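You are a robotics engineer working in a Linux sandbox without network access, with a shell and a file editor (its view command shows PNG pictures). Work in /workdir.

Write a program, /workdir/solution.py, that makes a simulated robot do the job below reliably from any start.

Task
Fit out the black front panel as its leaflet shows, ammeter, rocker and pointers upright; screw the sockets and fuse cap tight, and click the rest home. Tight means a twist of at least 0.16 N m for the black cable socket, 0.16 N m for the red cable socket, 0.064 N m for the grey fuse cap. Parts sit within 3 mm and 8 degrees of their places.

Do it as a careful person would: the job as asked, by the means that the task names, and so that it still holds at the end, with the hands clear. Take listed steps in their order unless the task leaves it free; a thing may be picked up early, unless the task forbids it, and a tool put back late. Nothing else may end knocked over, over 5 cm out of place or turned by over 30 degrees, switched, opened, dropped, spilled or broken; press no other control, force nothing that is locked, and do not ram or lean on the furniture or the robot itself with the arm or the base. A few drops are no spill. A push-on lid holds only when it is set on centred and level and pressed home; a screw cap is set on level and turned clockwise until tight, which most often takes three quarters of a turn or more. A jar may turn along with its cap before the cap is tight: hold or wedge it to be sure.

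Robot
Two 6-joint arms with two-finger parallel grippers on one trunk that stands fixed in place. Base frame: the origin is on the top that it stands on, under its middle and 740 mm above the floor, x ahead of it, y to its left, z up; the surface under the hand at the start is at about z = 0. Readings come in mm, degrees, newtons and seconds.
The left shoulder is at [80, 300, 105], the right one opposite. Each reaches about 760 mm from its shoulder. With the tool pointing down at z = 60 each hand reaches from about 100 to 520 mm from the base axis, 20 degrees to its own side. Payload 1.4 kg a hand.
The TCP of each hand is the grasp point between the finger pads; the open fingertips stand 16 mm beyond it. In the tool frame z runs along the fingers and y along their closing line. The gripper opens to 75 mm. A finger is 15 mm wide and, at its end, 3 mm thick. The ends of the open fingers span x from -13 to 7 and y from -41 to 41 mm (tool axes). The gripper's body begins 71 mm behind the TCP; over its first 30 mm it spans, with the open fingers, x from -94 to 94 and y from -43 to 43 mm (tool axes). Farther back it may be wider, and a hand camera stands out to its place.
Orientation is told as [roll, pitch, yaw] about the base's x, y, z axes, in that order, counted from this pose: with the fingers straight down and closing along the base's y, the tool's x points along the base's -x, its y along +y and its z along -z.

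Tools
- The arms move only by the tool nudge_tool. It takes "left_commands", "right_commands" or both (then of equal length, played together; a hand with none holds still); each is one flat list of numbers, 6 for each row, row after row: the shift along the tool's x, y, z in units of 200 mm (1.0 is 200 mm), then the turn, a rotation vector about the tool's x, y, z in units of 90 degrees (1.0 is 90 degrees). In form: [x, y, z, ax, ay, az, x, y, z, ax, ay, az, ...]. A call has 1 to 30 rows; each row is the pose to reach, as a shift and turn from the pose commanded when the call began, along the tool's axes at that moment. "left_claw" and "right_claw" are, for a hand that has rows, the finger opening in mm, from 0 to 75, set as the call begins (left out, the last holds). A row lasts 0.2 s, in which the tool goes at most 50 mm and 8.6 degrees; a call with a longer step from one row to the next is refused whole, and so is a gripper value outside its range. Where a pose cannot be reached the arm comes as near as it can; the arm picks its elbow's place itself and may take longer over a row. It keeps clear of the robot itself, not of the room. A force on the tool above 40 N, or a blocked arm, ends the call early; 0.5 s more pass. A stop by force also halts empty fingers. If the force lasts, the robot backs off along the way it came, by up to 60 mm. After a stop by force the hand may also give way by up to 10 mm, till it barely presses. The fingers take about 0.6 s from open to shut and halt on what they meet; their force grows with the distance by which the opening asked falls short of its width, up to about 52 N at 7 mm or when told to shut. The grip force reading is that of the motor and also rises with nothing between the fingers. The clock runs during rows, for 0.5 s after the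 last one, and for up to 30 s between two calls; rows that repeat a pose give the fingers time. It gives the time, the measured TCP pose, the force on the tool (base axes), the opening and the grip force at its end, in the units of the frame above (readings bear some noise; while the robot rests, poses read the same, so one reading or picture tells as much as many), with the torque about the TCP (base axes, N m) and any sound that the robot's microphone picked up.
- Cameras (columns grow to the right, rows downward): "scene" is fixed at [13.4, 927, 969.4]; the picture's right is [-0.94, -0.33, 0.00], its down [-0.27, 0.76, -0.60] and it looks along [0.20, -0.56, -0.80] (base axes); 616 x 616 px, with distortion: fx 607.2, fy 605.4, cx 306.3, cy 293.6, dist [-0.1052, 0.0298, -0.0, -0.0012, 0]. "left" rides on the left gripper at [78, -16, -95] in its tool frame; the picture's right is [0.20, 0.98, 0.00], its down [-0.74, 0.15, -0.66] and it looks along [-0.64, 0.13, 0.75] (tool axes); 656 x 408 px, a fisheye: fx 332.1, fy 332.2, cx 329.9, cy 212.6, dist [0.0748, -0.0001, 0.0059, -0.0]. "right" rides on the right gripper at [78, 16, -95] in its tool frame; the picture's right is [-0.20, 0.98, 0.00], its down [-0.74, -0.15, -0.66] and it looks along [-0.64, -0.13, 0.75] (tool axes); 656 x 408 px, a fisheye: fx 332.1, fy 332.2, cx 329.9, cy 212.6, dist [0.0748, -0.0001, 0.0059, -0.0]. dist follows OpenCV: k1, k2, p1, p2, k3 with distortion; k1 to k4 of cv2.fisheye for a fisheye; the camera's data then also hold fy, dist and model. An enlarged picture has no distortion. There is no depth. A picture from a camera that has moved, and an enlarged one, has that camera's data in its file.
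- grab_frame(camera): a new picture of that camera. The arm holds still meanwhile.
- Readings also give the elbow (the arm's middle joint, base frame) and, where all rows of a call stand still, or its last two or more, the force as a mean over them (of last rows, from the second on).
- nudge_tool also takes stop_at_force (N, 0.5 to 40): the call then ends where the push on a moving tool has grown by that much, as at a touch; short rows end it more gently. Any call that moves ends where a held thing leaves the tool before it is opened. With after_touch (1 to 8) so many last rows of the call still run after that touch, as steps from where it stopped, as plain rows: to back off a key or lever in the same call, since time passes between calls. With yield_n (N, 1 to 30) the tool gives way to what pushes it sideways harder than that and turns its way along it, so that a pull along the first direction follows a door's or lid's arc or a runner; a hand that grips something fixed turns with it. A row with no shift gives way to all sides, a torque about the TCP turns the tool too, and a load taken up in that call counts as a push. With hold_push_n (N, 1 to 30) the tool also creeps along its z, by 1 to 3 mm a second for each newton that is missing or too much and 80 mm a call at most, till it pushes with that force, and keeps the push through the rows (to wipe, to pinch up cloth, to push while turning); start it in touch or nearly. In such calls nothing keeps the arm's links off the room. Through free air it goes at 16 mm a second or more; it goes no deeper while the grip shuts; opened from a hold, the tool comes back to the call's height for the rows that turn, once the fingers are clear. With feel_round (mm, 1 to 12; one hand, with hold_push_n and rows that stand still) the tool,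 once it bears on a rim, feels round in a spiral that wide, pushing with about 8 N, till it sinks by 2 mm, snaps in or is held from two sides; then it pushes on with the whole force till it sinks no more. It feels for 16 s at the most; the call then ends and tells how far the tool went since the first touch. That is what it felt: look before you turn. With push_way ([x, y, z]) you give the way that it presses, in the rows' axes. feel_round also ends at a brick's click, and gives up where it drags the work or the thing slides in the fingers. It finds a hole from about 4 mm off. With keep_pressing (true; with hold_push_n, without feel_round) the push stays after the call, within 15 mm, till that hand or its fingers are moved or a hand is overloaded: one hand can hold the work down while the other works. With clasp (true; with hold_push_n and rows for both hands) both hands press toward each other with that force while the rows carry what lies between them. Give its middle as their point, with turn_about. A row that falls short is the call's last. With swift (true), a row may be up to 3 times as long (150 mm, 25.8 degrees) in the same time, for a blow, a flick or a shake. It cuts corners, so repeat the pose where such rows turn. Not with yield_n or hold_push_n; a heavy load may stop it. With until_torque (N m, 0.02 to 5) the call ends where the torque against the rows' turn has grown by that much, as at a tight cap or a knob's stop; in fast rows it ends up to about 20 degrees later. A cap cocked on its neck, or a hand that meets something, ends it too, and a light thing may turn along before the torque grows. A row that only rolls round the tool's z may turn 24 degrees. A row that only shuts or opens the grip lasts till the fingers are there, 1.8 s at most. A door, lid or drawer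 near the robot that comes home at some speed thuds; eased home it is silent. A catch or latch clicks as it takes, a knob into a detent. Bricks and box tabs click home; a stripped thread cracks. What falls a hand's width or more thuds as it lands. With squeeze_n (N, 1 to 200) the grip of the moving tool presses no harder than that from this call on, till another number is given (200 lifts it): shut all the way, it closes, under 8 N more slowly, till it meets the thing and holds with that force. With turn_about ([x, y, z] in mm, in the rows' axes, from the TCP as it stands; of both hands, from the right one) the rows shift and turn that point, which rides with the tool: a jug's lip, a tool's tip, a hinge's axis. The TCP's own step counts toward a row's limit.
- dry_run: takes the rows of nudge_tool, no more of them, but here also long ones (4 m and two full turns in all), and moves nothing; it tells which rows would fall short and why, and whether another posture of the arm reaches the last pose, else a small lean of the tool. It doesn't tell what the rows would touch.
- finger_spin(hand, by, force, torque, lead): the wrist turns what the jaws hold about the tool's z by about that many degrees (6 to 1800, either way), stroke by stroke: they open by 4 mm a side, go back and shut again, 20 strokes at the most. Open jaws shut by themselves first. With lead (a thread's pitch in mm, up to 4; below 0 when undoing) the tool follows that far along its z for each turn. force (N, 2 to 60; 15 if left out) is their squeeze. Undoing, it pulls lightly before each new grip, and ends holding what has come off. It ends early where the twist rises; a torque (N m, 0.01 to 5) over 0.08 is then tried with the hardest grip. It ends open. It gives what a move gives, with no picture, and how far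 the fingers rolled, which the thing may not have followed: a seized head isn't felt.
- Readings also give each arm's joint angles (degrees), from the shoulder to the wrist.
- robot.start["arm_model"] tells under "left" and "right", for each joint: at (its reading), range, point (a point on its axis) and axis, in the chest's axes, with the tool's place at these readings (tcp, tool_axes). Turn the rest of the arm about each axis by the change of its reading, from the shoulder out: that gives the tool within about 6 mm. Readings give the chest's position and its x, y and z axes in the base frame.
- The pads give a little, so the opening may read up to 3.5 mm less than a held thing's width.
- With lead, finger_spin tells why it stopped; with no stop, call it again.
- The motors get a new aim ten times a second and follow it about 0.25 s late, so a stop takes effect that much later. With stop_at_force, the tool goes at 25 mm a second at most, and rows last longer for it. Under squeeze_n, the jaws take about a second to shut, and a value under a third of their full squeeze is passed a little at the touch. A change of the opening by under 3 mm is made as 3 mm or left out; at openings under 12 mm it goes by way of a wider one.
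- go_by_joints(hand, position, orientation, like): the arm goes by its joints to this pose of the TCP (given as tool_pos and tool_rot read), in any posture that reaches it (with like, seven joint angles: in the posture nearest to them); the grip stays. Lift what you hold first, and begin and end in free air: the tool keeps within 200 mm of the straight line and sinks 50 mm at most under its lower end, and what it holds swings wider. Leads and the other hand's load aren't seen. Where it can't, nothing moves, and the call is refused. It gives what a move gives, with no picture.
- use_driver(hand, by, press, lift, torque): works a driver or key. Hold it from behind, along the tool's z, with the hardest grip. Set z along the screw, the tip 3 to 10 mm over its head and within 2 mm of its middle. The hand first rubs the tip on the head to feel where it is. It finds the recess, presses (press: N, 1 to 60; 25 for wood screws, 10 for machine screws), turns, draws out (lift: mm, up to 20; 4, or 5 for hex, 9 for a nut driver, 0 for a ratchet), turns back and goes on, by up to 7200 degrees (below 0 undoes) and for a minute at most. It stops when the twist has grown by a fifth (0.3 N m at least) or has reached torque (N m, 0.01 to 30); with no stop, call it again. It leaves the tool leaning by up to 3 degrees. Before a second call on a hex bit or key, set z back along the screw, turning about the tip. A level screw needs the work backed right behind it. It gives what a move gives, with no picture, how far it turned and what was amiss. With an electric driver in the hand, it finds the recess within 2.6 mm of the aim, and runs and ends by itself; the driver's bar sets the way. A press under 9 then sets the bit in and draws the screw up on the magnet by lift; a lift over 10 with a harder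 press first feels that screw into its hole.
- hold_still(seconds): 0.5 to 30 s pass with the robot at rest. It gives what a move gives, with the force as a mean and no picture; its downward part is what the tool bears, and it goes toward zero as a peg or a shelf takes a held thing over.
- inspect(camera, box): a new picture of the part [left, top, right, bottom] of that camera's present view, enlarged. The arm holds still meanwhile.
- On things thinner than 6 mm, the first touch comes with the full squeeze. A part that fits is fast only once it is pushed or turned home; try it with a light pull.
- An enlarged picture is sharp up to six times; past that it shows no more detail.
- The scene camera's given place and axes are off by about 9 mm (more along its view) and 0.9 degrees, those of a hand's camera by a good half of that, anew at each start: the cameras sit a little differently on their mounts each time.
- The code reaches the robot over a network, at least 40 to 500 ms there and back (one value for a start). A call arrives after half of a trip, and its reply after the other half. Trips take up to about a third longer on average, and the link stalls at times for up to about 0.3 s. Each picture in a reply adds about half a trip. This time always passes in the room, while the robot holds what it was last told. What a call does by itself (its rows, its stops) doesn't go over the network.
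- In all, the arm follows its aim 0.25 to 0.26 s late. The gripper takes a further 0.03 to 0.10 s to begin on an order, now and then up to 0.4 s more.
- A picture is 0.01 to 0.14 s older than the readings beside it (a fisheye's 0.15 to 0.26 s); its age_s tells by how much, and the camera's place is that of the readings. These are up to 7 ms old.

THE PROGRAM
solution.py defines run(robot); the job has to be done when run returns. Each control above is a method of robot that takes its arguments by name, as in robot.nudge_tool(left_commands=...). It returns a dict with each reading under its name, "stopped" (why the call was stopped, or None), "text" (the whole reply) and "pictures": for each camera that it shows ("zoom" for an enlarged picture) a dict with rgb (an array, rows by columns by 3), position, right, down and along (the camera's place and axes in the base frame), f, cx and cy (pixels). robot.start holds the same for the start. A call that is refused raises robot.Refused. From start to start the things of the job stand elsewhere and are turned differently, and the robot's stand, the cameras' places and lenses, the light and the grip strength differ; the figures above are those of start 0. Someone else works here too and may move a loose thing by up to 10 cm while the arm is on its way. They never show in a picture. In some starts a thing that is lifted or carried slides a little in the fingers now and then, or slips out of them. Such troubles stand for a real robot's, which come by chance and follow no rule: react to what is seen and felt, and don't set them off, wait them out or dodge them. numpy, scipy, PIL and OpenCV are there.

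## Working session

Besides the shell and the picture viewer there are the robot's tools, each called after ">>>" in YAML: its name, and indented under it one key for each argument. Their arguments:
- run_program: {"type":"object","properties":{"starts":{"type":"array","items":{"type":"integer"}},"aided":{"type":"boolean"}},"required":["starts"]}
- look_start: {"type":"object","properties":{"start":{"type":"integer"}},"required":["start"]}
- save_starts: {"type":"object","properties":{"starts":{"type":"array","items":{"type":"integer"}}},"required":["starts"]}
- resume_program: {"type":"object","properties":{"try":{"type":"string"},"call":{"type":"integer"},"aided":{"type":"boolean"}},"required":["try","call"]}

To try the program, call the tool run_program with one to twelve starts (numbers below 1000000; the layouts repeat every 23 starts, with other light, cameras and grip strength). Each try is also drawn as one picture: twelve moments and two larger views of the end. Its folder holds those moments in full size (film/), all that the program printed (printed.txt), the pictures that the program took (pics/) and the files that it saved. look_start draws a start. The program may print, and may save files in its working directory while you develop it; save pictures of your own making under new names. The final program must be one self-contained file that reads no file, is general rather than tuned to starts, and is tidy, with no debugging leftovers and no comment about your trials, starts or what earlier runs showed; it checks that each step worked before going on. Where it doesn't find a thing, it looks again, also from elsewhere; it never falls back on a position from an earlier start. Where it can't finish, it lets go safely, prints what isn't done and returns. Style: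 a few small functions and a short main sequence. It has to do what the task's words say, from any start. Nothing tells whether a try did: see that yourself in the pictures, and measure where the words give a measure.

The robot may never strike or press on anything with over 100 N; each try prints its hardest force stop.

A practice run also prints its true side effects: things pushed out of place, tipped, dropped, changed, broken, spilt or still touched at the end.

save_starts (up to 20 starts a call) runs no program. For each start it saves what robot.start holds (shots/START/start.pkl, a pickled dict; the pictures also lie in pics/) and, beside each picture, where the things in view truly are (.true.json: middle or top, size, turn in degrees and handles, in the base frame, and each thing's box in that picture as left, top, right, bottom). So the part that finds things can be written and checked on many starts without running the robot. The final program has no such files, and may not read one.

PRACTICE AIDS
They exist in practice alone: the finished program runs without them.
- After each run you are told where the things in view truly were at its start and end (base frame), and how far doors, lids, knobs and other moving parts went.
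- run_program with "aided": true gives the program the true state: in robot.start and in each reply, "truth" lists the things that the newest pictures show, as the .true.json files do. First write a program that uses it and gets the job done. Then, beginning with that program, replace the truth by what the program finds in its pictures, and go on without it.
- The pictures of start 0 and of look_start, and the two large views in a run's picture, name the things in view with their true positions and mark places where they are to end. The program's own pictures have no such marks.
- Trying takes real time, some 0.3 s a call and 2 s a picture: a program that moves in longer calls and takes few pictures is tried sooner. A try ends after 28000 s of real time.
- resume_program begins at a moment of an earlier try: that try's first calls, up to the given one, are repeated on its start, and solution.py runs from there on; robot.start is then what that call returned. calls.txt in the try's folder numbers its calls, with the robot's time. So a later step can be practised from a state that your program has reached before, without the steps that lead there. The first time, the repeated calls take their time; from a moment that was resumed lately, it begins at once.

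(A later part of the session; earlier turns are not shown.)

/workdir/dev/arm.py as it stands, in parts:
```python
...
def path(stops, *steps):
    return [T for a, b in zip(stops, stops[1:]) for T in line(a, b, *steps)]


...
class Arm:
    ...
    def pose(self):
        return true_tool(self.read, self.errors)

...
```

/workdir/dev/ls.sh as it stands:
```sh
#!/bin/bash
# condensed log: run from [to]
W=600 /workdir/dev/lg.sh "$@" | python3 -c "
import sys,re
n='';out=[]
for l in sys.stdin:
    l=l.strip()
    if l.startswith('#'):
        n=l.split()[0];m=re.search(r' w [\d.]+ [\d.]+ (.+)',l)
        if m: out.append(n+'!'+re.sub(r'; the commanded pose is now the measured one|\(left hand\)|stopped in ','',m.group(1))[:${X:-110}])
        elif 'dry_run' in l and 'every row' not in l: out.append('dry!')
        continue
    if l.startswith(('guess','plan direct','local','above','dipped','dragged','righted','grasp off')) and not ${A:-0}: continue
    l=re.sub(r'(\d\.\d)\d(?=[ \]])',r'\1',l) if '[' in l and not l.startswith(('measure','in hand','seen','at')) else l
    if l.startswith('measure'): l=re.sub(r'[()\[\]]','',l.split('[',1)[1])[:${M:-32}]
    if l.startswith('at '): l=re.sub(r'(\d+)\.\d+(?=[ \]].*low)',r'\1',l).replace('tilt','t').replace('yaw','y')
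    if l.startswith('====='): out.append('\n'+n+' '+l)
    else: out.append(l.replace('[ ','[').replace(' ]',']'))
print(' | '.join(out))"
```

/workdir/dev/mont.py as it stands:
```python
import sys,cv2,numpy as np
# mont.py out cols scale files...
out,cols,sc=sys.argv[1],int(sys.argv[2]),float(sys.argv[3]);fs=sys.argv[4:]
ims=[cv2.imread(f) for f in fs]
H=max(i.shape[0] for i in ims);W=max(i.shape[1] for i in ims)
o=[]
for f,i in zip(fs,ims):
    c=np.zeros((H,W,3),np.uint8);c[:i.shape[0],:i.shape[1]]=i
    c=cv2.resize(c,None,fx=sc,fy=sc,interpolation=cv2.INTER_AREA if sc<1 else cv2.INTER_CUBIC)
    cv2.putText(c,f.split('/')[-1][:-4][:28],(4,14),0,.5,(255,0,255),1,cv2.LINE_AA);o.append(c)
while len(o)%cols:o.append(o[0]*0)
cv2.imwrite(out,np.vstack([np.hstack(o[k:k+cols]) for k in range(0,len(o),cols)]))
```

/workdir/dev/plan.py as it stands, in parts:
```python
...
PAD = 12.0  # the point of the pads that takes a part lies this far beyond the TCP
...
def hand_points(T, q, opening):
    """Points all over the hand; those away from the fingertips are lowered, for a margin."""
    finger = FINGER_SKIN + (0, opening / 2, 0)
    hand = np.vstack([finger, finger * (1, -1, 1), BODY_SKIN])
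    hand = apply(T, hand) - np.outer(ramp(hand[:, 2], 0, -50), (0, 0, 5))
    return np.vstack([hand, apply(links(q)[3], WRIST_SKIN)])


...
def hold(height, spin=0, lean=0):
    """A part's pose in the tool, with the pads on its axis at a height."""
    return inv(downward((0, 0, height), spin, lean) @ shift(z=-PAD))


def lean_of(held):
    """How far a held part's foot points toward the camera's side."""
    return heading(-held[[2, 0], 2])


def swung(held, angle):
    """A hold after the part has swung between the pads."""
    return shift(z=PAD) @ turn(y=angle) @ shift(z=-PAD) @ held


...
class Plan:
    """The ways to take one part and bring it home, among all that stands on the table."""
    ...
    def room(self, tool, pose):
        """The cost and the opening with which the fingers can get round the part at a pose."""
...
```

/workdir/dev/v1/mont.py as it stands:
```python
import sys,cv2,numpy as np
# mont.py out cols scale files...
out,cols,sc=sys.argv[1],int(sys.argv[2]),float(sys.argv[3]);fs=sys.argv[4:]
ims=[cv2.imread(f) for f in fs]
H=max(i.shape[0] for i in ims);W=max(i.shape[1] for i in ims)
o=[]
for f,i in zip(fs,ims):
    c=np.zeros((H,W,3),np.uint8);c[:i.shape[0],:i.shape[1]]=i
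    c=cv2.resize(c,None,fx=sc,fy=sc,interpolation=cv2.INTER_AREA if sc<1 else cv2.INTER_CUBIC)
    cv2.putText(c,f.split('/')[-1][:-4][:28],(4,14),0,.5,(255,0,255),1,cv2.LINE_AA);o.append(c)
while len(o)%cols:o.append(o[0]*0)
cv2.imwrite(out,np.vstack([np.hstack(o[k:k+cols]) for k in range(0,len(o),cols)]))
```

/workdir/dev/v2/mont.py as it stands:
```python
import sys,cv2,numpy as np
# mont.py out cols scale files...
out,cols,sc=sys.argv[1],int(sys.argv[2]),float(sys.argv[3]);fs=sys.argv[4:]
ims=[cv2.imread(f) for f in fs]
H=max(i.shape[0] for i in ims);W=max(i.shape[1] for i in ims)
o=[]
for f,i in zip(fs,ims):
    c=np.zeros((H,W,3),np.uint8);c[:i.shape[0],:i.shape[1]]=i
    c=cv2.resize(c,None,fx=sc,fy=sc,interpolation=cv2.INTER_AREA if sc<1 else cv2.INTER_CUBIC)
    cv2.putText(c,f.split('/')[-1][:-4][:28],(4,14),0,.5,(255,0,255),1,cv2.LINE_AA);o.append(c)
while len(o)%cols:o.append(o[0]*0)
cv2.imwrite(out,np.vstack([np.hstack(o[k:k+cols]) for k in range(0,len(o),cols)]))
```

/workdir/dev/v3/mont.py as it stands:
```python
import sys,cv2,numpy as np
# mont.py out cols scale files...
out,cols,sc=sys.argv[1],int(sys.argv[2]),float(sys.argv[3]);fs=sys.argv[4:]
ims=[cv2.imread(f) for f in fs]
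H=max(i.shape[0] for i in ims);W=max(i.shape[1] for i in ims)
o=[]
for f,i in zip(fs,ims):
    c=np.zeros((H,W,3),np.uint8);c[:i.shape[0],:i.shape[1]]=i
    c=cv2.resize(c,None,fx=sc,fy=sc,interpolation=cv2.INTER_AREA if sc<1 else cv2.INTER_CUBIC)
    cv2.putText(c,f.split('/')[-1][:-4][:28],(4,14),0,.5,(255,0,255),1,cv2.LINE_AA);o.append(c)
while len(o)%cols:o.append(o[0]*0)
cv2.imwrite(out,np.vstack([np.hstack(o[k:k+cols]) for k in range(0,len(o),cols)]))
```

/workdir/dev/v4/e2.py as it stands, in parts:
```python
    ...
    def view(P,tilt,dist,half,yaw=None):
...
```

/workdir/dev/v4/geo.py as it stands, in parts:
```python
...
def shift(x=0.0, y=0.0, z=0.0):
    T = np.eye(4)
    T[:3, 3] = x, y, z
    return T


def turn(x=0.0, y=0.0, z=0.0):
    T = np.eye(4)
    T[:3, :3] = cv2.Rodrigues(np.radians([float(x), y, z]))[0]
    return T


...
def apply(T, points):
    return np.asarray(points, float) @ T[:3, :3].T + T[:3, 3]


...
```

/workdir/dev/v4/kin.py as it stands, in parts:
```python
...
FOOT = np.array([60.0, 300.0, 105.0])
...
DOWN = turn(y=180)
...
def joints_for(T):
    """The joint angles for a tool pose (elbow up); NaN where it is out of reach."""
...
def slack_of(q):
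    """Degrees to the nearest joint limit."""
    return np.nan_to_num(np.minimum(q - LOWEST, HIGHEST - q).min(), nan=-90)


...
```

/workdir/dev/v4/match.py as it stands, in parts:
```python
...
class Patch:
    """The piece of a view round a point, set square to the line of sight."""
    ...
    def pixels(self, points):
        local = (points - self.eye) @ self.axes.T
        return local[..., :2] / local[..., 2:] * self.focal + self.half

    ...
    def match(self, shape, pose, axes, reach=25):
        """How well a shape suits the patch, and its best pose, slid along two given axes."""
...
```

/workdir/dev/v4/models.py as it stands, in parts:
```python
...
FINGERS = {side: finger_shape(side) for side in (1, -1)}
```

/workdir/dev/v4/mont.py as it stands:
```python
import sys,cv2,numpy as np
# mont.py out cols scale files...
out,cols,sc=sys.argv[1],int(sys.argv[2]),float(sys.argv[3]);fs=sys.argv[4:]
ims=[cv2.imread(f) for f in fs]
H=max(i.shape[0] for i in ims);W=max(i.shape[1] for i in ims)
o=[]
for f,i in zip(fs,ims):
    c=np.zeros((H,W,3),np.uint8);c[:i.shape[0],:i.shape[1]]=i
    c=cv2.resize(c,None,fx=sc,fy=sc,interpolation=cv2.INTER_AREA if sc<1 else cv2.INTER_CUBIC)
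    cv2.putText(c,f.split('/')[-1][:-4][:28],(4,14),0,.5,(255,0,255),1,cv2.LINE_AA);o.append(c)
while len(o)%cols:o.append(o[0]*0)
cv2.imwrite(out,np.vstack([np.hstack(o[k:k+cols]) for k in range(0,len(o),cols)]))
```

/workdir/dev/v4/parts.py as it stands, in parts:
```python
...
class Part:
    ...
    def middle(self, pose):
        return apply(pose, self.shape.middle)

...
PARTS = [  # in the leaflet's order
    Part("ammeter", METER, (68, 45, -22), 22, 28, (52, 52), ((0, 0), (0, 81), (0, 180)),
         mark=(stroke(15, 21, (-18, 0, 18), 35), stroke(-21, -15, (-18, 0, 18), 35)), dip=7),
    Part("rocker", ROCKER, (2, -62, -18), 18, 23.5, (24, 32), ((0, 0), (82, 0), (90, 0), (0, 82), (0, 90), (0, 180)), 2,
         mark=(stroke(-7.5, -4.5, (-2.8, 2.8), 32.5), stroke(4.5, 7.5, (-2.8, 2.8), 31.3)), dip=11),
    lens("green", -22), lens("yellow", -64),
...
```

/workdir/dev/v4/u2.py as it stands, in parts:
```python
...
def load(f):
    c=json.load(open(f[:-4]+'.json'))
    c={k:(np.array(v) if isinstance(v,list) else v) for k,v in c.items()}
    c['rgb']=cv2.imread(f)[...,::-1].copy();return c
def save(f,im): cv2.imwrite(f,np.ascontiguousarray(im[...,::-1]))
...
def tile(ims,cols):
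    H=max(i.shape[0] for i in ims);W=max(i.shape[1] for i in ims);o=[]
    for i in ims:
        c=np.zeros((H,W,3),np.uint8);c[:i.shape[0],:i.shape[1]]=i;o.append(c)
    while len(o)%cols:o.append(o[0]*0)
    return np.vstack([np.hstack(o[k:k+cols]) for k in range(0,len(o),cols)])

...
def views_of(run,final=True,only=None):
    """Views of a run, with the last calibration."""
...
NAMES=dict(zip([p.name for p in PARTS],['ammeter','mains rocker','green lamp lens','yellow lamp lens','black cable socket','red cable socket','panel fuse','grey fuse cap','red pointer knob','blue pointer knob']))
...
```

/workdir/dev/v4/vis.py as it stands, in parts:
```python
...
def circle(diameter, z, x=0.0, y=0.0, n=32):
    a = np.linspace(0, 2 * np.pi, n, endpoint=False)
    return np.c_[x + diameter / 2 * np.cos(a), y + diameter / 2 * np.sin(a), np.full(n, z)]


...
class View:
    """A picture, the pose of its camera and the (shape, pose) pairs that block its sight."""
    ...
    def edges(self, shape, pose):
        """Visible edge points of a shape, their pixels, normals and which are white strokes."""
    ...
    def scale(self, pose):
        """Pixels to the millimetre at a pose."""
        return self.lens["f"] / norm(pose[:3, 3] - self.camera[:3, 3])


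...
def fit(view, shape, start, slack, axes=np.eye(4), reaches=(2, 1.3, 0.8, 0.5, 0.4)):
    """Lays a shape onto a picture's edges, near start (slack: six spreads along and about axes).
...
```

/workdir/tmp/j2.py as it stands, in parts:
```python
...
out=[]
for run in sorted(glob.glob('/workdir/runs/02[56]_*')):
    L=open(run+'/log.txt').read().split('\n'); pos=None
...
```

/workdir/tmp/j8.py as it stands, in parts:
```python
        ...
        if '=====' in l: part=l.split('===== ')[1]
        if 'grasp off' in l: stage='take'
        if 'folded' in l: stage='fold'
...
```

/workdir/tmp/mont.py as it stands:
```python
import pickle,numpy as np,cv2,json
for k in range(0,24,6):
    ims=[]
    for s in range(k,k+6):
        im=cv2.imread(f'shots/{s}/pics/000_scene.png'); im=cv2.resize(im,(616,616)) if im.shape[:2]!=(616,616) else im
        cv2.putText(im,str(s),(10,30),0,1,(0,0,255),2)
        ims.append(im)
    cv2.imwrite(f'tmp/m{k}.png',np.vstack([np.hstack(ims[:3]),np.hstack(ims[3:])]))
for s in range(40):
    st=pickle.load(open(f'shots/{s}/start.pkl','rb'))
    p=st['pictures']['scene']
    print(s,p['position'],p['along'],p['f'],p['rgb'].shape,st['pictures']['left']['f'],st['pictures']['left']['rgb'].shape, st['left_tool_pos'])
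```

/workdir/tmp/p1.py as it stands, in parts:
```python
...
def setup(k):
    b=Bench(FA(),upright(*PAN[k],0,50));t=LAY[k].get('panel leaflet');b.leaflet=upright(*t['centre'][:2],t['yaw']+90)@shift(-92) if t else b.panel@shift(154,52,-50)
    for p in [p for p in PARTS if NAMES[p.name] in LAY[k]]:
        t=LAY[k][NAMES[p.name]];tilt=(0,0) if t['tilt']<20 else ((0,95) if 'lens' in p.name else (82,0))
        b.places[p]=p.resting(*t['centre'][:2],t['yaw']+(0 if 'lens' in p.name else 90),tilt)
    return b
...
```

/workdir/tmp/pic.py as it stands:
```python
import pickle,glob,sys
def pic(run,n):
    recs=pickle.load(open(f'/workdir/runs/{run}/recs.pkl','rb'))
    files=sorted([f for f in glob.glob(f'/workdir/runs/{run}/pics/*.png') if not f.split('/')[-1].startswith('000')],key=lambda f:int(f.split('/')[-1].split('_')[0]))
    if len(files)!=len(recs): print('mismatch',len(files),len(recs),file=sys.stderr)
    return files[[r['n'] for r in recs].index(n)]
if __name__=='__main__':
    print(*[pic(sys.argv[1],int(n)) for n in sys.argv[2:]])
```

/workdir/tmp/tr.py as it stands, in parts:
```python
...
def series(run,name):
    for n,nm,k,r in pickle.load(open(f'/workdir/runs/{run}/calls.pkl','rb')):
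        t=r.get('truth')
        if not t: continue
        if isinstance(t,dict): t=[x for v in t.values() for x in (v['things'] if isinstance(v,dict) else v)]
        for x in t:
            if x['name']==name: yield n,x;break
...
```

```bash
cd /workdir; cat tmp/p1.py | head -30; sed -n 8,20p dev/e14.py; cat > tmp/q9.py <<'E'
exec(open('/workdir/tmp/p1.py').read().split("if __name__")[0])
def seg(p,a,b):
    d=b-a;t=np.clip(((p-a)*d).sum(-1)/(d*d).sum(-1),0,1);return norm(p-a-t[...,None]*d,axis=-1)
def clr(T,c): return seg(hand_points(T,joints_for(T),c),FOOT*(1,1,0),np.r_[FOOT[:2],100]).min()
for k,i in ((0,2),(1,2)):
    b=setup(k);p=PARTS[i];b.loose=PARTS[2:];pl=Plan(b,p);pose=b.places[p];m=p.middle(pose)
    print(k,'axis',pose[:3,2],m); out=[]
    for yaw in range(0,360,15):
      for tilt in range(-45,46,9):
        for roll in range(-36,37,9):
          for along in (-8,0,8):
            for up in (0,4):
              T=shift(*(m+along*pose[:3,2]+(0,0,up)))@turn(z=yaw)@turn(y=-tilt)@turn(x=roll)@DOWN@shift(z=-PAD)
              if slack_of(joints_for(T))<2.5: continue
              c,o=pl.room(T,pose)
              if c<np.inf: out.append((round(clr(T,o)),yaw,tilt,roll,along,up,round(o),round(np.degrees(np.arcsin(abs(T[:3,1]@pose[:3,2]))))))
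    out.sort(reverse=True); print(len(out)); print('clr yaw tilt roll along up open skew'); [print(o) for o in out[:14]]
E
time python3 tmp/q9.py
```

```text
exec(open('/workdir/dev/u2.py').read())
note=lambda *a:None
class FA:
    errors=USUAL_ERRORS
    def can_reach(s,T,*a):
        return True
        d=T[:3,3]-FOOT;rel=abs(wrap(heading(-T[:,0])-heading(d)));tilt=np.degrees(np.arcsin(-T[2,0]));r=norm(d[:2])
        tab={0:[180,180,150,110,100,110,110,120],-10:[150,150,130,100,100,100,110,120],-20:[130,130,120,100,90,100,110,120],-30:[110,110,110,110,90,90,100,110],-40:[90,90,100,100,100,90,90,110]}
        if -80<wrap(heading(-T[:,0])-heading(d))<-25: r+=20
        return r>=tab[int(np.clip(round(tilt/10),-4,0)*10)][min(int(round(rel/15)),7)]-5
PAN=pickle.load(open('/workdir/tmp/pan.pkl','rb'))
def setup(k):
    b=Bench(FA(),upright(*PAN[k],0,50));t=LAY[k].get('panel leaflet');b.leaflet=upright(*t['centre'][:2],t['yaw']+90)@shift(-92) if t else b.panel@shift(154,52,-50)
    for p in [p for p in PARTS if NAMES[p.name] in LAY[k]]:
        t=LAY[k][NAMES[p.name]];tilt=(0,0) if t['tilt']<20 else ((0,95) if 'lens' in p.name else (82,0))
        b.places[p]=p.resting(*t['centre'][:2],t['yaw']+(0 if 'lens' in p.name else 90),tilt)
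    return b
def way(b,p):
    steps=''
    for i in range(5):
        pl=Plan(b,p)
        try: g=pl.choose(b.places[p],0)
        except Mishap: return steps+'X'
        steps+=f'{np.degrees(np.arcsin(-g.tool[2,0])):.0f}({g.cost:.0f})'
        steps+='e'*int(abs(g.held[1,2])>.7);on=pl.onward(g.held); st=pl.stopover(g.held) if on>15 else (np.inf,)
        if on<st[0]: return steps+('F' if pl.askew(g.held) else '')+(f'[{on:.0f}]' if on>10 else '')
        b.places[p]=st[2];steps+=f'>{np.degrees(np.arcsin(-st[1][2,0])):.0f}>'
    return steps+'?'
if __name__=='__main__':
  for k in map(int,sys.argv[1:]):
    arm.travel(shift(z=20) @ tool); arm.move(tool); w.let_go()
    w.bench.places[part] = part.resting(*spot[:2], 0, (0, 90))
def probe(robot):
    arm = Arm(robot); rng = np.random.default_rng(1); data = []
    arm.travel(downward(FOOT + (200, 0, 20), 0), left_claw=25)
    for claw, count in ((25, 2500), (70, 500)):
        arm.grip(claw); n = 0
        while n < count:
            b = rng.uniform(-80, 80); r = rng.uniform(70, 190); z = rng.choice([rng.uniform(5, 35), rng.uniform(5, 150)])
            T = downward(apply(upright(*FOOT[:2], b), (r, 0, z)), b + rng.uniform(-130, 130), 0)
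            T = shift(*T[:3, 3]) @ turn(z=b) @ turn(y=rng.uniform(-10, 50)) @ turn(x=rng.normal() * 12) @ turn(z=-b) @ shift(*-T[:3, 3]) @ T @ shift(z=-PAD)
            q = joints_for(T)
            if slack_of(q) < 2: continue
0 axis [ 0.61  0.79 -0.09] [132.   339.     7.84]
246
clr yaw tilt roll along up open skew
(72, 270, 0, -27, 8, 4, 24, 36)
(72, 90, 0, 27, 8, 4, 24, 36)
(71, 90, -18, 18, 8, 4, 29, 32)
(70, 90, -9, 18, 8, 4, 30, 35)
(70, 90, -18, 9, 8, 4, 31, 36)
(70, 75, -9, 9, 8, 4, 29, 22)
(69, 105, -18, 18, 8, 4, 31, 46)
(68, 285, 18, -18, 8, 4, 27, 46)
(68, 105, -9, 18, 8, 4, 33, 49)
(68, 60, 0, 18, 8, 4, 25, 9)
(67, 285, 9, -18, 8, 4, 30, 49)
(67, 285, 0, -18, 8, 4, 34, 52)
(66, 105, 0, 18, 8, 4, 38, 52)
(66, 90, 0, 18, 8, 4, 37, 38)
1 axis [-0.56  0.83 -0.09] [128.   370.     7.84]
108
clr yaw tilt roll along up open skew
(85, 150, -9, 27, 8, 4, 22, 21)
(83, 135, -18, 18, 8, 4, 25, 6)
(82, 105, -18, 9, 8, 4, 27, 21)
(81, 135, -9, 18, 8, 4, 25, 9)
(79, 330, 27, -18, 8, 4, 22, 18)
(79, 150, 0, 18, 8, 4, 34, 26)
(79, 150, -9, 18, 8, 4, 34, 23)
(79, 150, -18, 18, 8, 4, 26, 21)
(77, 120, -18, 9, 8, 4, 23, 6)
(75, 105, -9, 9, 8, 4, 26, 19)
(72, 165, 9, 18, 8, 4, 29, 43)
(72, 165, -9, 18, 8, 4, 31, 38)
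(71, 165, 0, 18, 8, 4, 38, 40)
(71, 165, -18, 18, 8, 4, 30, 35)
real	0m13.274s
user	0m13.219s
sys	0m0.240s
```

```bash
cd /workdir; python3 dev/mont.py tmp/m.png 4 0.6 $(python3 tmp/pic.py 026_start0 119 144 137 188) $(python3 tmp/pic.py 026_start1 $(ls runs/026_start1/*greenlens* | sed -E 's/.*\/s0*([0-9]+)_.*/\1/' | head -4))
```

```text
(no output)
```

View /workdir/tmp/m.png

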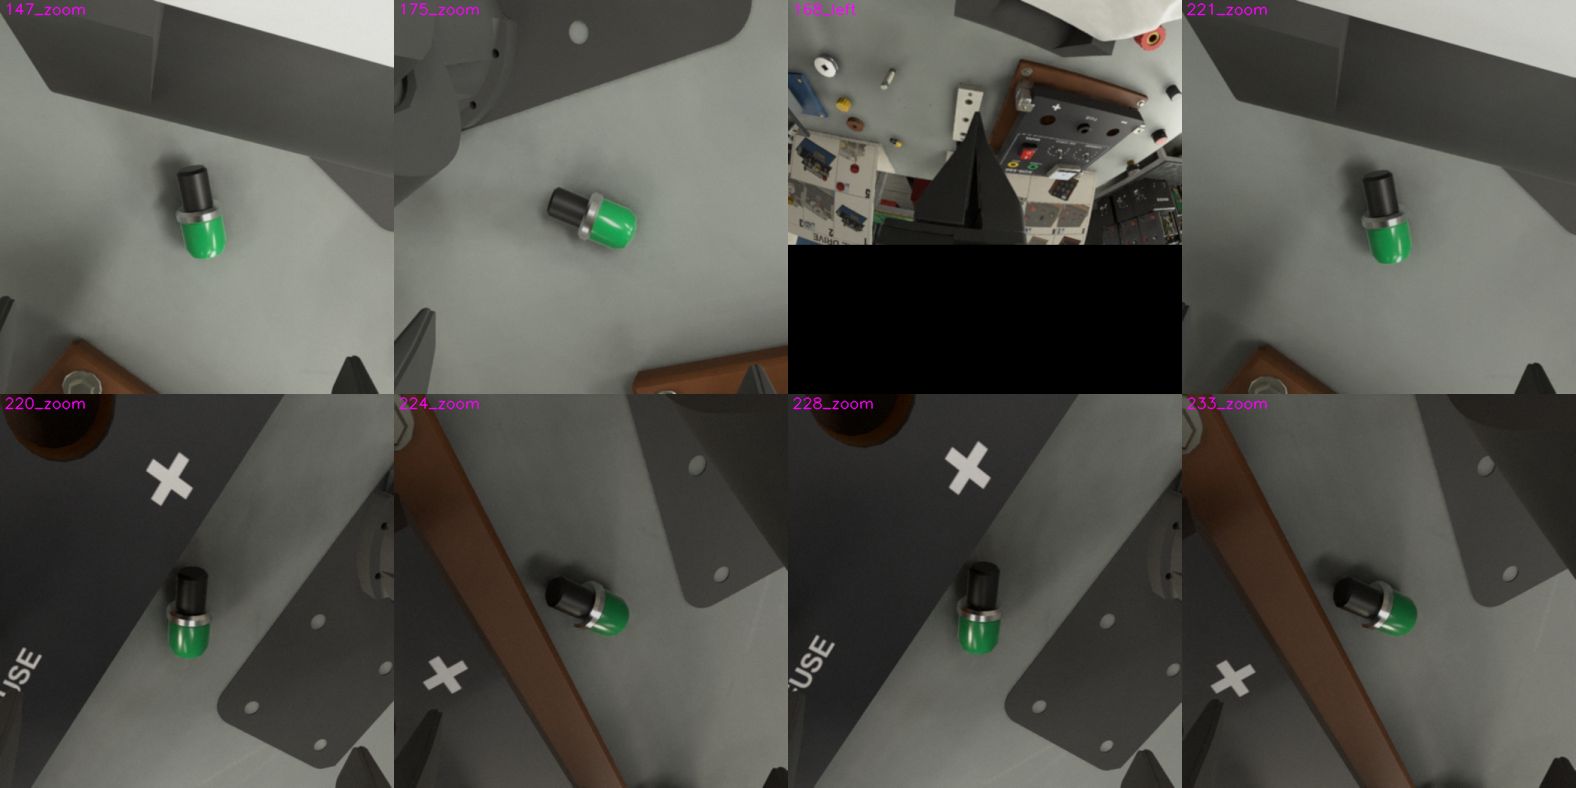

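```bash
cd /workdir; R=runs/026_start; python3 dev/mont.py tmp/m.png 5 1 ${R}1/s235_* ${R}8/s287_* ${R}0/s313_* ${R}19/s164_* ${R}2/s145_* ${R}8/s080_* ${R}13/s082_* ${R}11/s077_* ${R}11/s258_* ${R}12/s550_*; for s in 0 1 2 4 8 10 11 12 13 19 20 21; do echo -n "$s: "; A=1 dev/ls.sh 026_start$s "=====" | tr '|' '\n' | grep -A1 "^ folded" | grep "in hand" | sed -E 's/.*\] ([0-9.]+) lean ([-0-9.]+) pad (.*)/\1 L\2 \3/' | tr '\n' ';'; echo; done
```

```text
0: 
1: 0.26 L-23.12 [2.25 0.34 24.27] ;
2: 0.49 L-24.37 [0.51 -0.53 26.55] ;0.94 L-16.07 [-0.82 -0.4 23.36] ;0.73 L-0.43 [-1.16 -0.53 23.51] ;
4: 0.55 L-27.8 [2.38 -0.92 26.17] ;0.47 L-5.26 [-0.22 0.08 24.41] ;0.43 L-25.8 [3.21 0.17 24.35] ;0.35 L-24.82 [3.48 0.73 24.75] ;0.41 L-24.67 [1.62 -0.17 27.15] ;0.4 L-25.62 [1.6 -0.04 25.34] ;0.72 L-23.35 [-0.58 -0. 23.7] ;
8: 0.46 L-28.4 [1.41 0.56 23.97] ;0.46 L-26.48 [2.41 1.01 23.59] ;0.45 L-27.58 [1.36 0.82 23.57] ;0.27 L-26.52 [1.84 1.91 25.12] ;
10: 
11: 0.73 L-3.64 [-0.81 0.25 24.37] ;
12: 0.7 L9.0 [0.84 0.1 22.97] ;0.82 L-7.56 [-0.92 -0.12 24.1] ;
13: 0.7 L0.19 [0.16 -1.35 22.4] ;0.75 L-1.34 [0.74 -1.5 24.72] ;
19: 0.31 L43.75 [-0.42 -0.24 21.57] ;0.61 L-19.07 [-1.56 -0.26 22.92] ;0.42 L-31.18 [0.93 0.45 24.6] ;0.71 L-4.06 [-1.43 -0.01 20.9] ;
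20: 0.58 L-28.3 [1.64 -0.61 24.64] ;0.6 L-26.16 [1.64 -1.09 23.3] ;0.55 L-5.01 [-0.51 -0.18 23.01] ;0.51 L-24.63 [1.18 -0.54 24.13] ;0.75 L-3.1 [-1.78 -0.23 22.84] ;
21: 0.76 L0.46 [-0.65 0.14 23.37] ;0.75 L5.27 [2.25 0.13 22.62] ;
```

View /workdir/tmp/m.png

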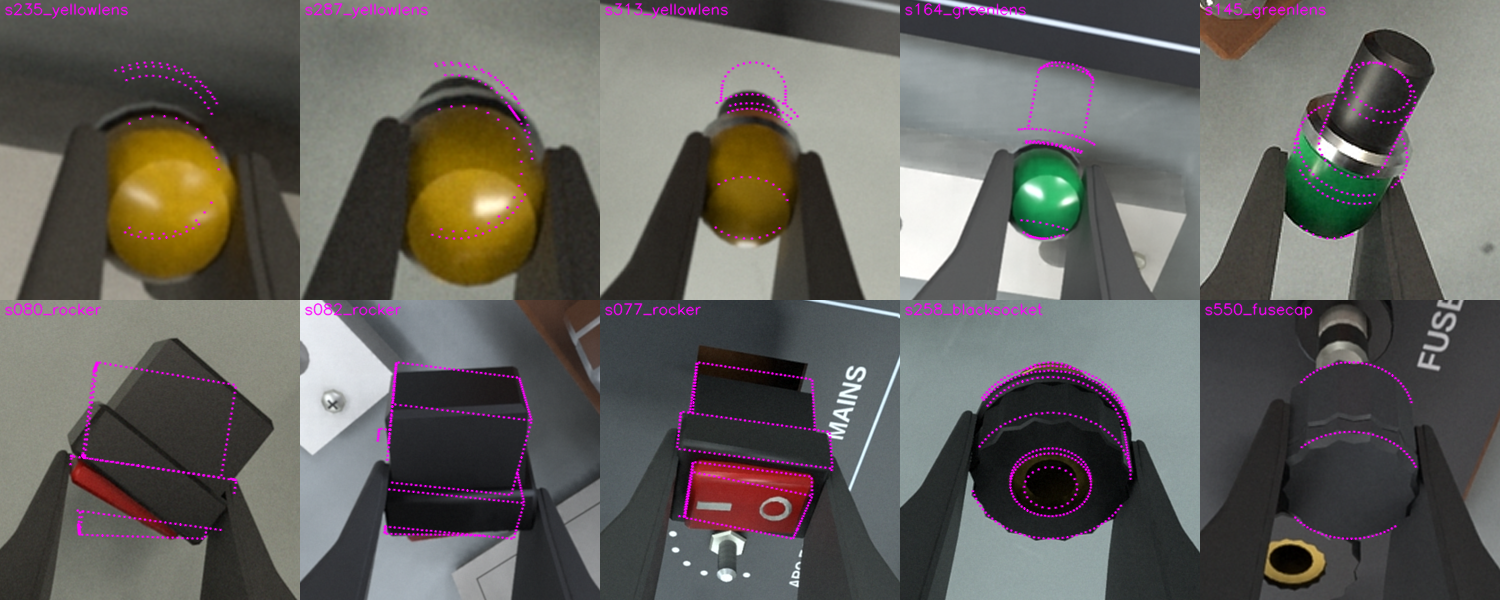

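```bash
cd /workdir; cat > tmp/f7.py <<'E'
import re,glob,sys,pickle,numpy as np
sys.path.insert(0,'/workdir/tmp')
for run in sorted(glob.glob(f'/workdir/runs/{sys.argv[1]}_*')):
    L=open(run+'/log.txt').read().split('\n'); C={n:r for n,nm,k,r in pickle.load(open(run+'/calls.pkl','rb'))}
    for i,l in enumerate(L):
        if '=====' in l: part=l.split('===== ')[1]
        if ' half ' in l: half=l.split('half ')[1]; h=int(re.search(r'#(\d+)',L[i-1]).group(1))
        if ' in hand ' in l: lean=re.search(r'\] ([-\d.]+) lean ([-\d.]+) pad (.*)',l).groups(); 
        if ' folded ' in l:
            n=int(re.search(r'#(\d+)',L[i-1]).group(1)); nx=[x for x in L[i:i+8] if 'in hand' in x]
            res=re.search(r'\] ([-\d.]+) lean ([-\d.]+)',nx[0]).groups() if nx else None
            def tilt(n):
                t=[x for x in C[n].get('truth',[]) if x['name'].split()[0]==part.split()[0] and 'lens' in x['name'] or part=='fuse' and x['name']=='panel fuse']
                return (t[0]['tilt'],int(t[0]['centre'][2])) if t else None
            F=C[n]['left_ft_force']
            print(run.split('start')[1],part[:3],n,'L0',lean[1][:4],'h',re.sub(r'(\.\d)\d',r'\1',re.sub(' +',' ',half)),tilt(h),'| f',re.sub(r'(\.\d)\d',r'\1',re.sub(' +',' ',l.split('folded ')[1])),'F%.0f'%np.hypot(*F[:2]),tilt(n),tilt(n+1),tilt(n+2),res[1] if res else None)
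E
python3 tmp/f7.py 026
```

```text
0 yel 310 L0 90.7 h [15.8 -2.7 49.8] 0.1 11.6 (27, 43) | f [ 2.7 -2.5 55.9 ] 5.2 F12 (14, 51) (13, 42) (13, 41) 2.48
1 yel 232 L0 83.4 h [14.7 4.2 50.0] -0.3 13.9 (23, 45) | f [ 0.6 4.9 54.4] 3.8 F12 (29, 50) (30, 43) (30, 43) -23.12
11 gre 129 L0 84.6 h [12.8 0.6 46.6] -0.8 10.0 (22, 39) | f [ 2.5 1.7 50.4] 4.4 F14 (9, 43) (9, 40) (9, 40) -3.64
12 gre 179 L0 89.4 h [14.8 1.4 52.2 ] -0.0 8.9 (24, 45) | f [ 6.7 2.1 54.3 ] 4.9 F10 (6, 48) (4, 38) (4, 38) 9.0
12 yel 216 L0 88.8 h [14.4 1.4 50.1] -0.1 14.8 (23, 42) | f [ 2.1 2.1 53.0] 3.9 F13 (12, 47) (13, 38) (14, 38) -7.56
13 gre 177 L0 84.8 h [16.1 0.8 42.3] -0.0 13.5 (31, 36) | f [ 5.1 0.5 45.8] 4.4 F12 (3, 40) (5, 36) (5, 36) 0.19
13 yel 236 L0 84.5 h [15.1 0.7 47.6] -0.4 13.6 (19, 40) | f [ 5.6 -0.2 50.7] 4.8 F12 (7, 44) (7, 38) (7, 38) -1.34
19 gre 161 L0 90.6 h [11.6 4.3 55.2 ] -0.5 10.6 (17, 48) | f [-1. 3.3 58.7] 3.7 F14 (24, 54) (26, 42) (26, 42) 43.75
19 gre 168 L0 43.7 h [ 5.5 3.5 52.4] -3.1 32.5 (17, 47) | f [ 1.5 1.3 52.5] 3.8 F17 (24, 47) (24, 39) (24, 39) -19.07
19 yel 231 L0 84.5 h [13.8 2.3 50.4] -0.3 10.6 (20, 44) | f [ 1.1 1.3 54.1] 4.6 F12 (23, 49) (23, 43) (24, 42) -31.18
19 yel 261 L0 72.2 h [17.0 0.4 45.1] -0.3 7.5 (33, 40) | f [ 3.9 0.2 49.2] 3.8 F10 (8, 44) (9, 41) (9, 41) -4.06
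2 gre 169 L0 85.1 h [13.6 2.2 47.6] -0.5 11.2 (18, 39) | f [ 2.0 2.2 49.6 ] 4.1 F11 (6, 42) (7, 38) (7, 38) -24.37
2 gre 200 L0 84.8 h [12.5 3.6 51.0] -0.7 10.5 (18, 45) | f [ 0.4 3.7 54.4] 3.5 F13 (21, 49) (22, 43) (22, 42) -16.07
2 yel 276 L0 95.4 h [14.0 -1.2 44.2] -0.1 10.7 (26, 37) | f [ 2.2 -0.5 48. ] 4.3 F13 (6, 41) (6, 38) (6, 38) -0.43
20 gre 172 L0 89.1 h [14.9 2.8 43.7] 0.5 12.6 (25, 37) | f [ 3.3 2.9 48.4] 4.5 F12 (7, 42) (7, 38) (7, 37) -28.3
20 gre 198 L0 90.1 h [15.6 -4.2 47.1] 0.4 12.7 (26, 39) | f [ 3.5 -3.9 50.9] 5.2 F11 (8, 44) (8, 37) (8, 37) -26.16
20 gre 222 L0 90.1 h [15.6 -2.2 44.9] 0.4 14.6 (29, 37) | f [ 3.3 -2.5 49.2] 4.5 F13 (6, 42) (6, 35) (6, 35) -5.01
20 yel 277 L0 89.9 h [14.3 -3.1 45.3 ] 0.2 13.2 (26, 37) | f [ 3.1 -3.6 49.4] 4.0 F14 (6, 42) (6, 36) (7, 36) -24.63
20 yel 304 L0 84.1 h [14.4 -0.0 44.5] -0.3 8.9 (23, 38) | f [ 4.1 -0.8 48.7] 4.4 F13 (8, 42) (9, 37) (9, 37) -3.1
21 gre 155 L0 84.0 h [15.5 -0.5 43.2] 0.0 8.8 (30, 37) | f [ 4.1 -0.2 47.7] 4.7 F11 (5, 41) (6, 36) (6, 36) 0.46
21 yel 199 L0 90.0 h [16.6 -0.4 45.0] 0.3 8.2 (27, 39) | f [ 7.3 -0.1 49.2] 4.9 F10 (0, 43) (1, 38) (1, 38) 5.27
4 gre 153 L0 84.6 h [14.4 4.0 45.7] -0.7 9.9 (24, 39) | f [ 3.0 2.9 50.6] 3.1 F15 (9, 44) (11, 37) (11, 37) -27.8
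4 gre 183 L0 84.9 h [14.6 3.4 44.6] -0.1 13.2 (25, 38) | f [ 3.8 2.6 48.3] 4.2 F11 (6, 42) (7, 37) (7, 37) -5.26
4 yel 224 L0 89.6 h [14.0 4.5 54.6] -0.1 14.0 (19, 50) | f [ 3.8 2.7 57.7] 4.4 F14 (13, 53) (14, 43) (14, 43) -25.8
4 yel 303 L0 84.5 h [15.1 2.1 47.9] -0.4 9.3 (24, 42) | f [ 4.5 1.4 50.7] 4.4 F10 (13, 46) (13, 41) (13, 41) -24.82
4 yel 335 L0 83.6 h [13.1 0.7 47.9] -0.3 14.5 (16, 40) | f [ 2.9 -0.0 51.2] 4.9 F14 (10, 45) (9, 39) (10, 39) -24.67
4 yel 366 L0 84.8 h [15.7 1.2 44.7] -0.4 7.8 (26, 39) | f [ 4.6 1.4 47.5] 4.6 F9 (6, 42) (6, 38) (6, 38) -25.62
4 yel 398 L0 82.1 h [12.7 1.1 50.6] -0.8 11.2 (17, 44) | f [ 0.7 0.5 55.1] 3.9 F13 (29, 50) (29, 42) (29, 42) -23.35
8 gre 154 L0 89.7 h [14.7 0.4 46.3] -0.5 11.3 (23, 39) | f [ 1.8 0.3 52.6] 4.0 F13 (20, 48) (20, 38) (20, 38) -28.4
8 yel 230 L0 89.6 h [16.3 -2.2 46.9] -0.1 12.2 (28, 41) | f [ 2.6 -2.2 51.5] 3.9 F11 (13, 47) (13, 40) (14, 40) -26.48
8 yel 256 L0 89.9 h [15.2 -1.5 46.9] 0.0 10.7 (27, 41) | f [ 1.9 -1.5 52.4] 4.0 F13 (17, 48) (18, 39) (18, 39) -27.58
8 yel 284 L0 89.3 h [14.3 -0.9 46.9 ] 0.0 10.7 (21, 41) | f [ 2. -1.0 51.8] 4.0 F14 (20, 48) (20, 39) (20, 39) -26.52
```

```bash
cd /workdir; R=runs/026_start; python3 dev/mont.py tmp/m.png 5 1 ${R}20/s175_* ${R}2/s172_* ${R}4/s369_* ${R}20/s280_* ${R}4/s156_* ${R}20/s225_* ${R}21/s158_* ${R}4/s186_* ${R}4/s401_* ${R}2/s203_*
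```

```text
(no output)
```

View /workdir/tmp/m.png

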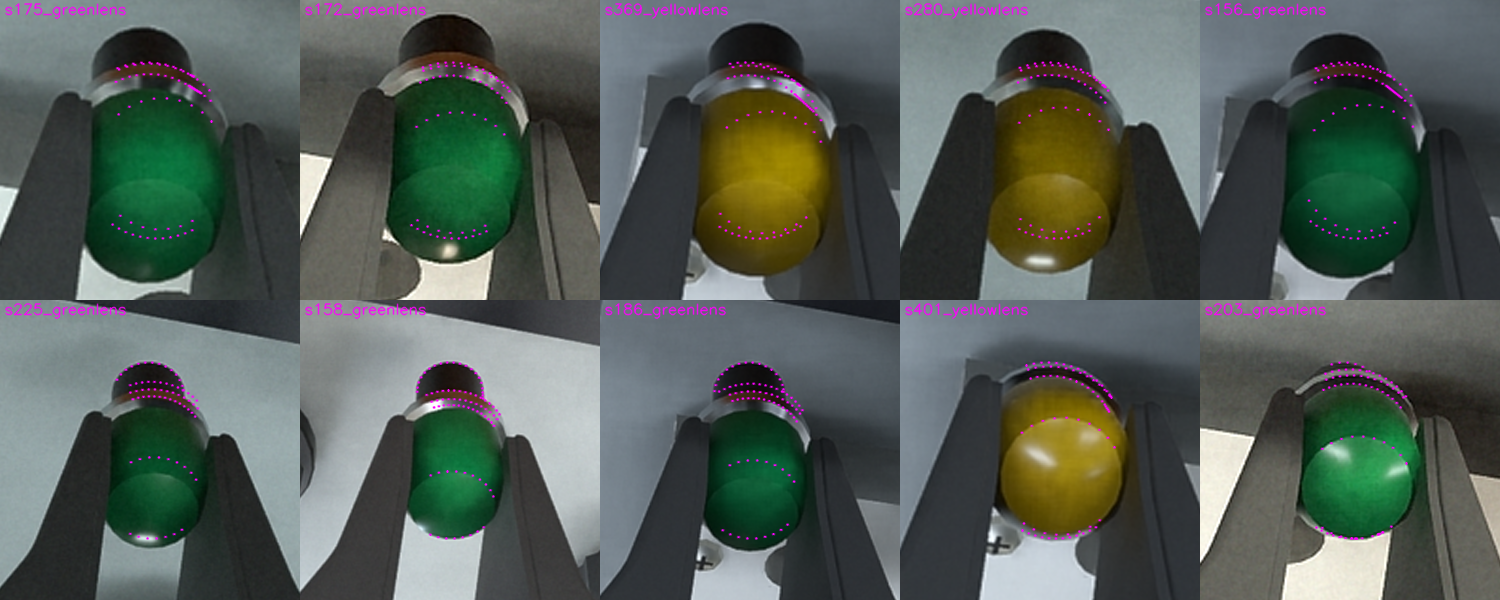

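```bash
cd /workdir; cat > tmp/h1.py <<'E'
exec(open('/workdir/dev/u2.py').read())
sys.path.insert(0,'/workdir/tmp'); from tr import series
data=[]
for run in sorted(glob.glob('/workdir/runs/02[56]_*')):
    L=open(run+'/log.txt').read().split('\n'); run=run.split('/')[-1]; want={}
    for i,l in enumerate(L):
        if '=====' in l: part=[p for p in PARTS if l.split('===== ')[1].startswith(p.name)][-1]
        if ' folded ' in l: stage='fold'
        if ' grasp off ' in l: stage='take'
        m=re.search(r' plan .* lean ([-\d.]+) .* pad \[(.*?)\]',l)
        if ' in hand ' in l:
            n=int(re.search(r'#(\d+)',L[i-1]).group(1)); m=re.search(r'in hand \[(.*?)\] ([-\d.]+) lean ([-\d.]+) pad \[(.*?)\]',l)
            if stage=='fold': want[n]=(PARTS.index(part),float(m.group(2)),float(m.group(3)))
            stage='bring'
    if not want: continue
    for v in views_of(run,final=False,only=want):
        t=dict(series(run,NAMES[PARTS[want[v.n][0]].name])).get(v.n)
        data.append((run,v.n,*want[v.n],v.lens,v.camera,v.pose,v.width,t))
pickle.dump(data,open('/workdir/tmp/folds.pkl','wb')); print(len(data))
E
python3 tmp/h1.py; cat > tmp/h2.py <<'E'
exec(open('/workdir/dev/u2.py').read())
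def crop(view,shape,pose,tool,text):
    c=view.pixels(apply(tool,(0,0,17))); s=6.5/view.scale(pose); M=np.array([[s,0,90-s*c[0]],[0,s,100-s*c[1]]])
    im=cv2.warpAffine(view.lens['rgb'],M,(180,200),flags=cv2.INTER_AREA)
    for p in view.edges(shape,pose)[1]: cv2.circle(im,tuple(np.round((M[:,:2]@p+M[:,2])*16).astype(int)),8,(255,0,255),-1,cv2.LINE_AA,4)
    cv2.putText(im,text,(0,12),0,.42,(255,255,0)); return im
def inhand(view,part,tool,held,swings):
    patch=Patch(view,part.middle(tool@held),part.shape.radius+25)
    seeds=[patch.match(part.shape,tool@swung(held,s),tool[:3,:2].T,6) for s in swings]
    seeds.sort(key=lambda m:-m[0]); fits=[]
    for score,start in seeds[:3]:
        pose,support=fit(view,part.shape,start,(2,2,2,2,4,2),tool,(2,1.3,.8,.5,.4))
        fits.append((patch.match(part.shape,pose,tool[:3,:2].T,1)[0],support,pose))
    return max(fits,key=lambda m:m[0]*m[1])
if __name__=='__main__':
  ims=[]
  for run,n,k,sup,lean,lens,cam,tool,width,t in pickle.load(open('/workdir/tmp/folds.pkl','rb')):
    part=PARTS[k]; v=View(lens,cam,[(FINGERS[s],tool@shift(y=s*width/2)) for s in FINGERS])
    score,support,pose=inhand(v,part,tool,hold(part.grip),range(-35,50,7))
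    tilt=np.degrees(np.arccos(pose[2,2]))
    if run[:3]=='026' or abs(tilt-t['tilt'])>5: ims.append(crop(v,part.shape,pose,tool,f"{score:.2f} {support:.2f} L{lean_of(inv(tool)@pose):.0f} {tilt:.0f}/{t['tilt']}"))
    print(f"{tilt-t['tilt']:.0f}",end=' ')
  save('/workdir/tmp/m.png',tile(ims[-40:],8))
E
time python3 tmp/h2.py
```

```text
64
13 10 13 14 -71 -69 -87 -0 -1 14 -129 -4 -21 11 0 0 -0 -19 -6 0 0 -1 -0 -155 -5 -155 23 12 11 6 -130 -97 1 9 0 -1 -0 0 0 -0 0 -0 0 0 -0 0 1 -0 0 0 -0 -0 0 -0 -0 -1 -0 -1 0 1 0 -0 0 0 
real	0m6.651s
user	0m6.737s
sys	0m0.102s
```

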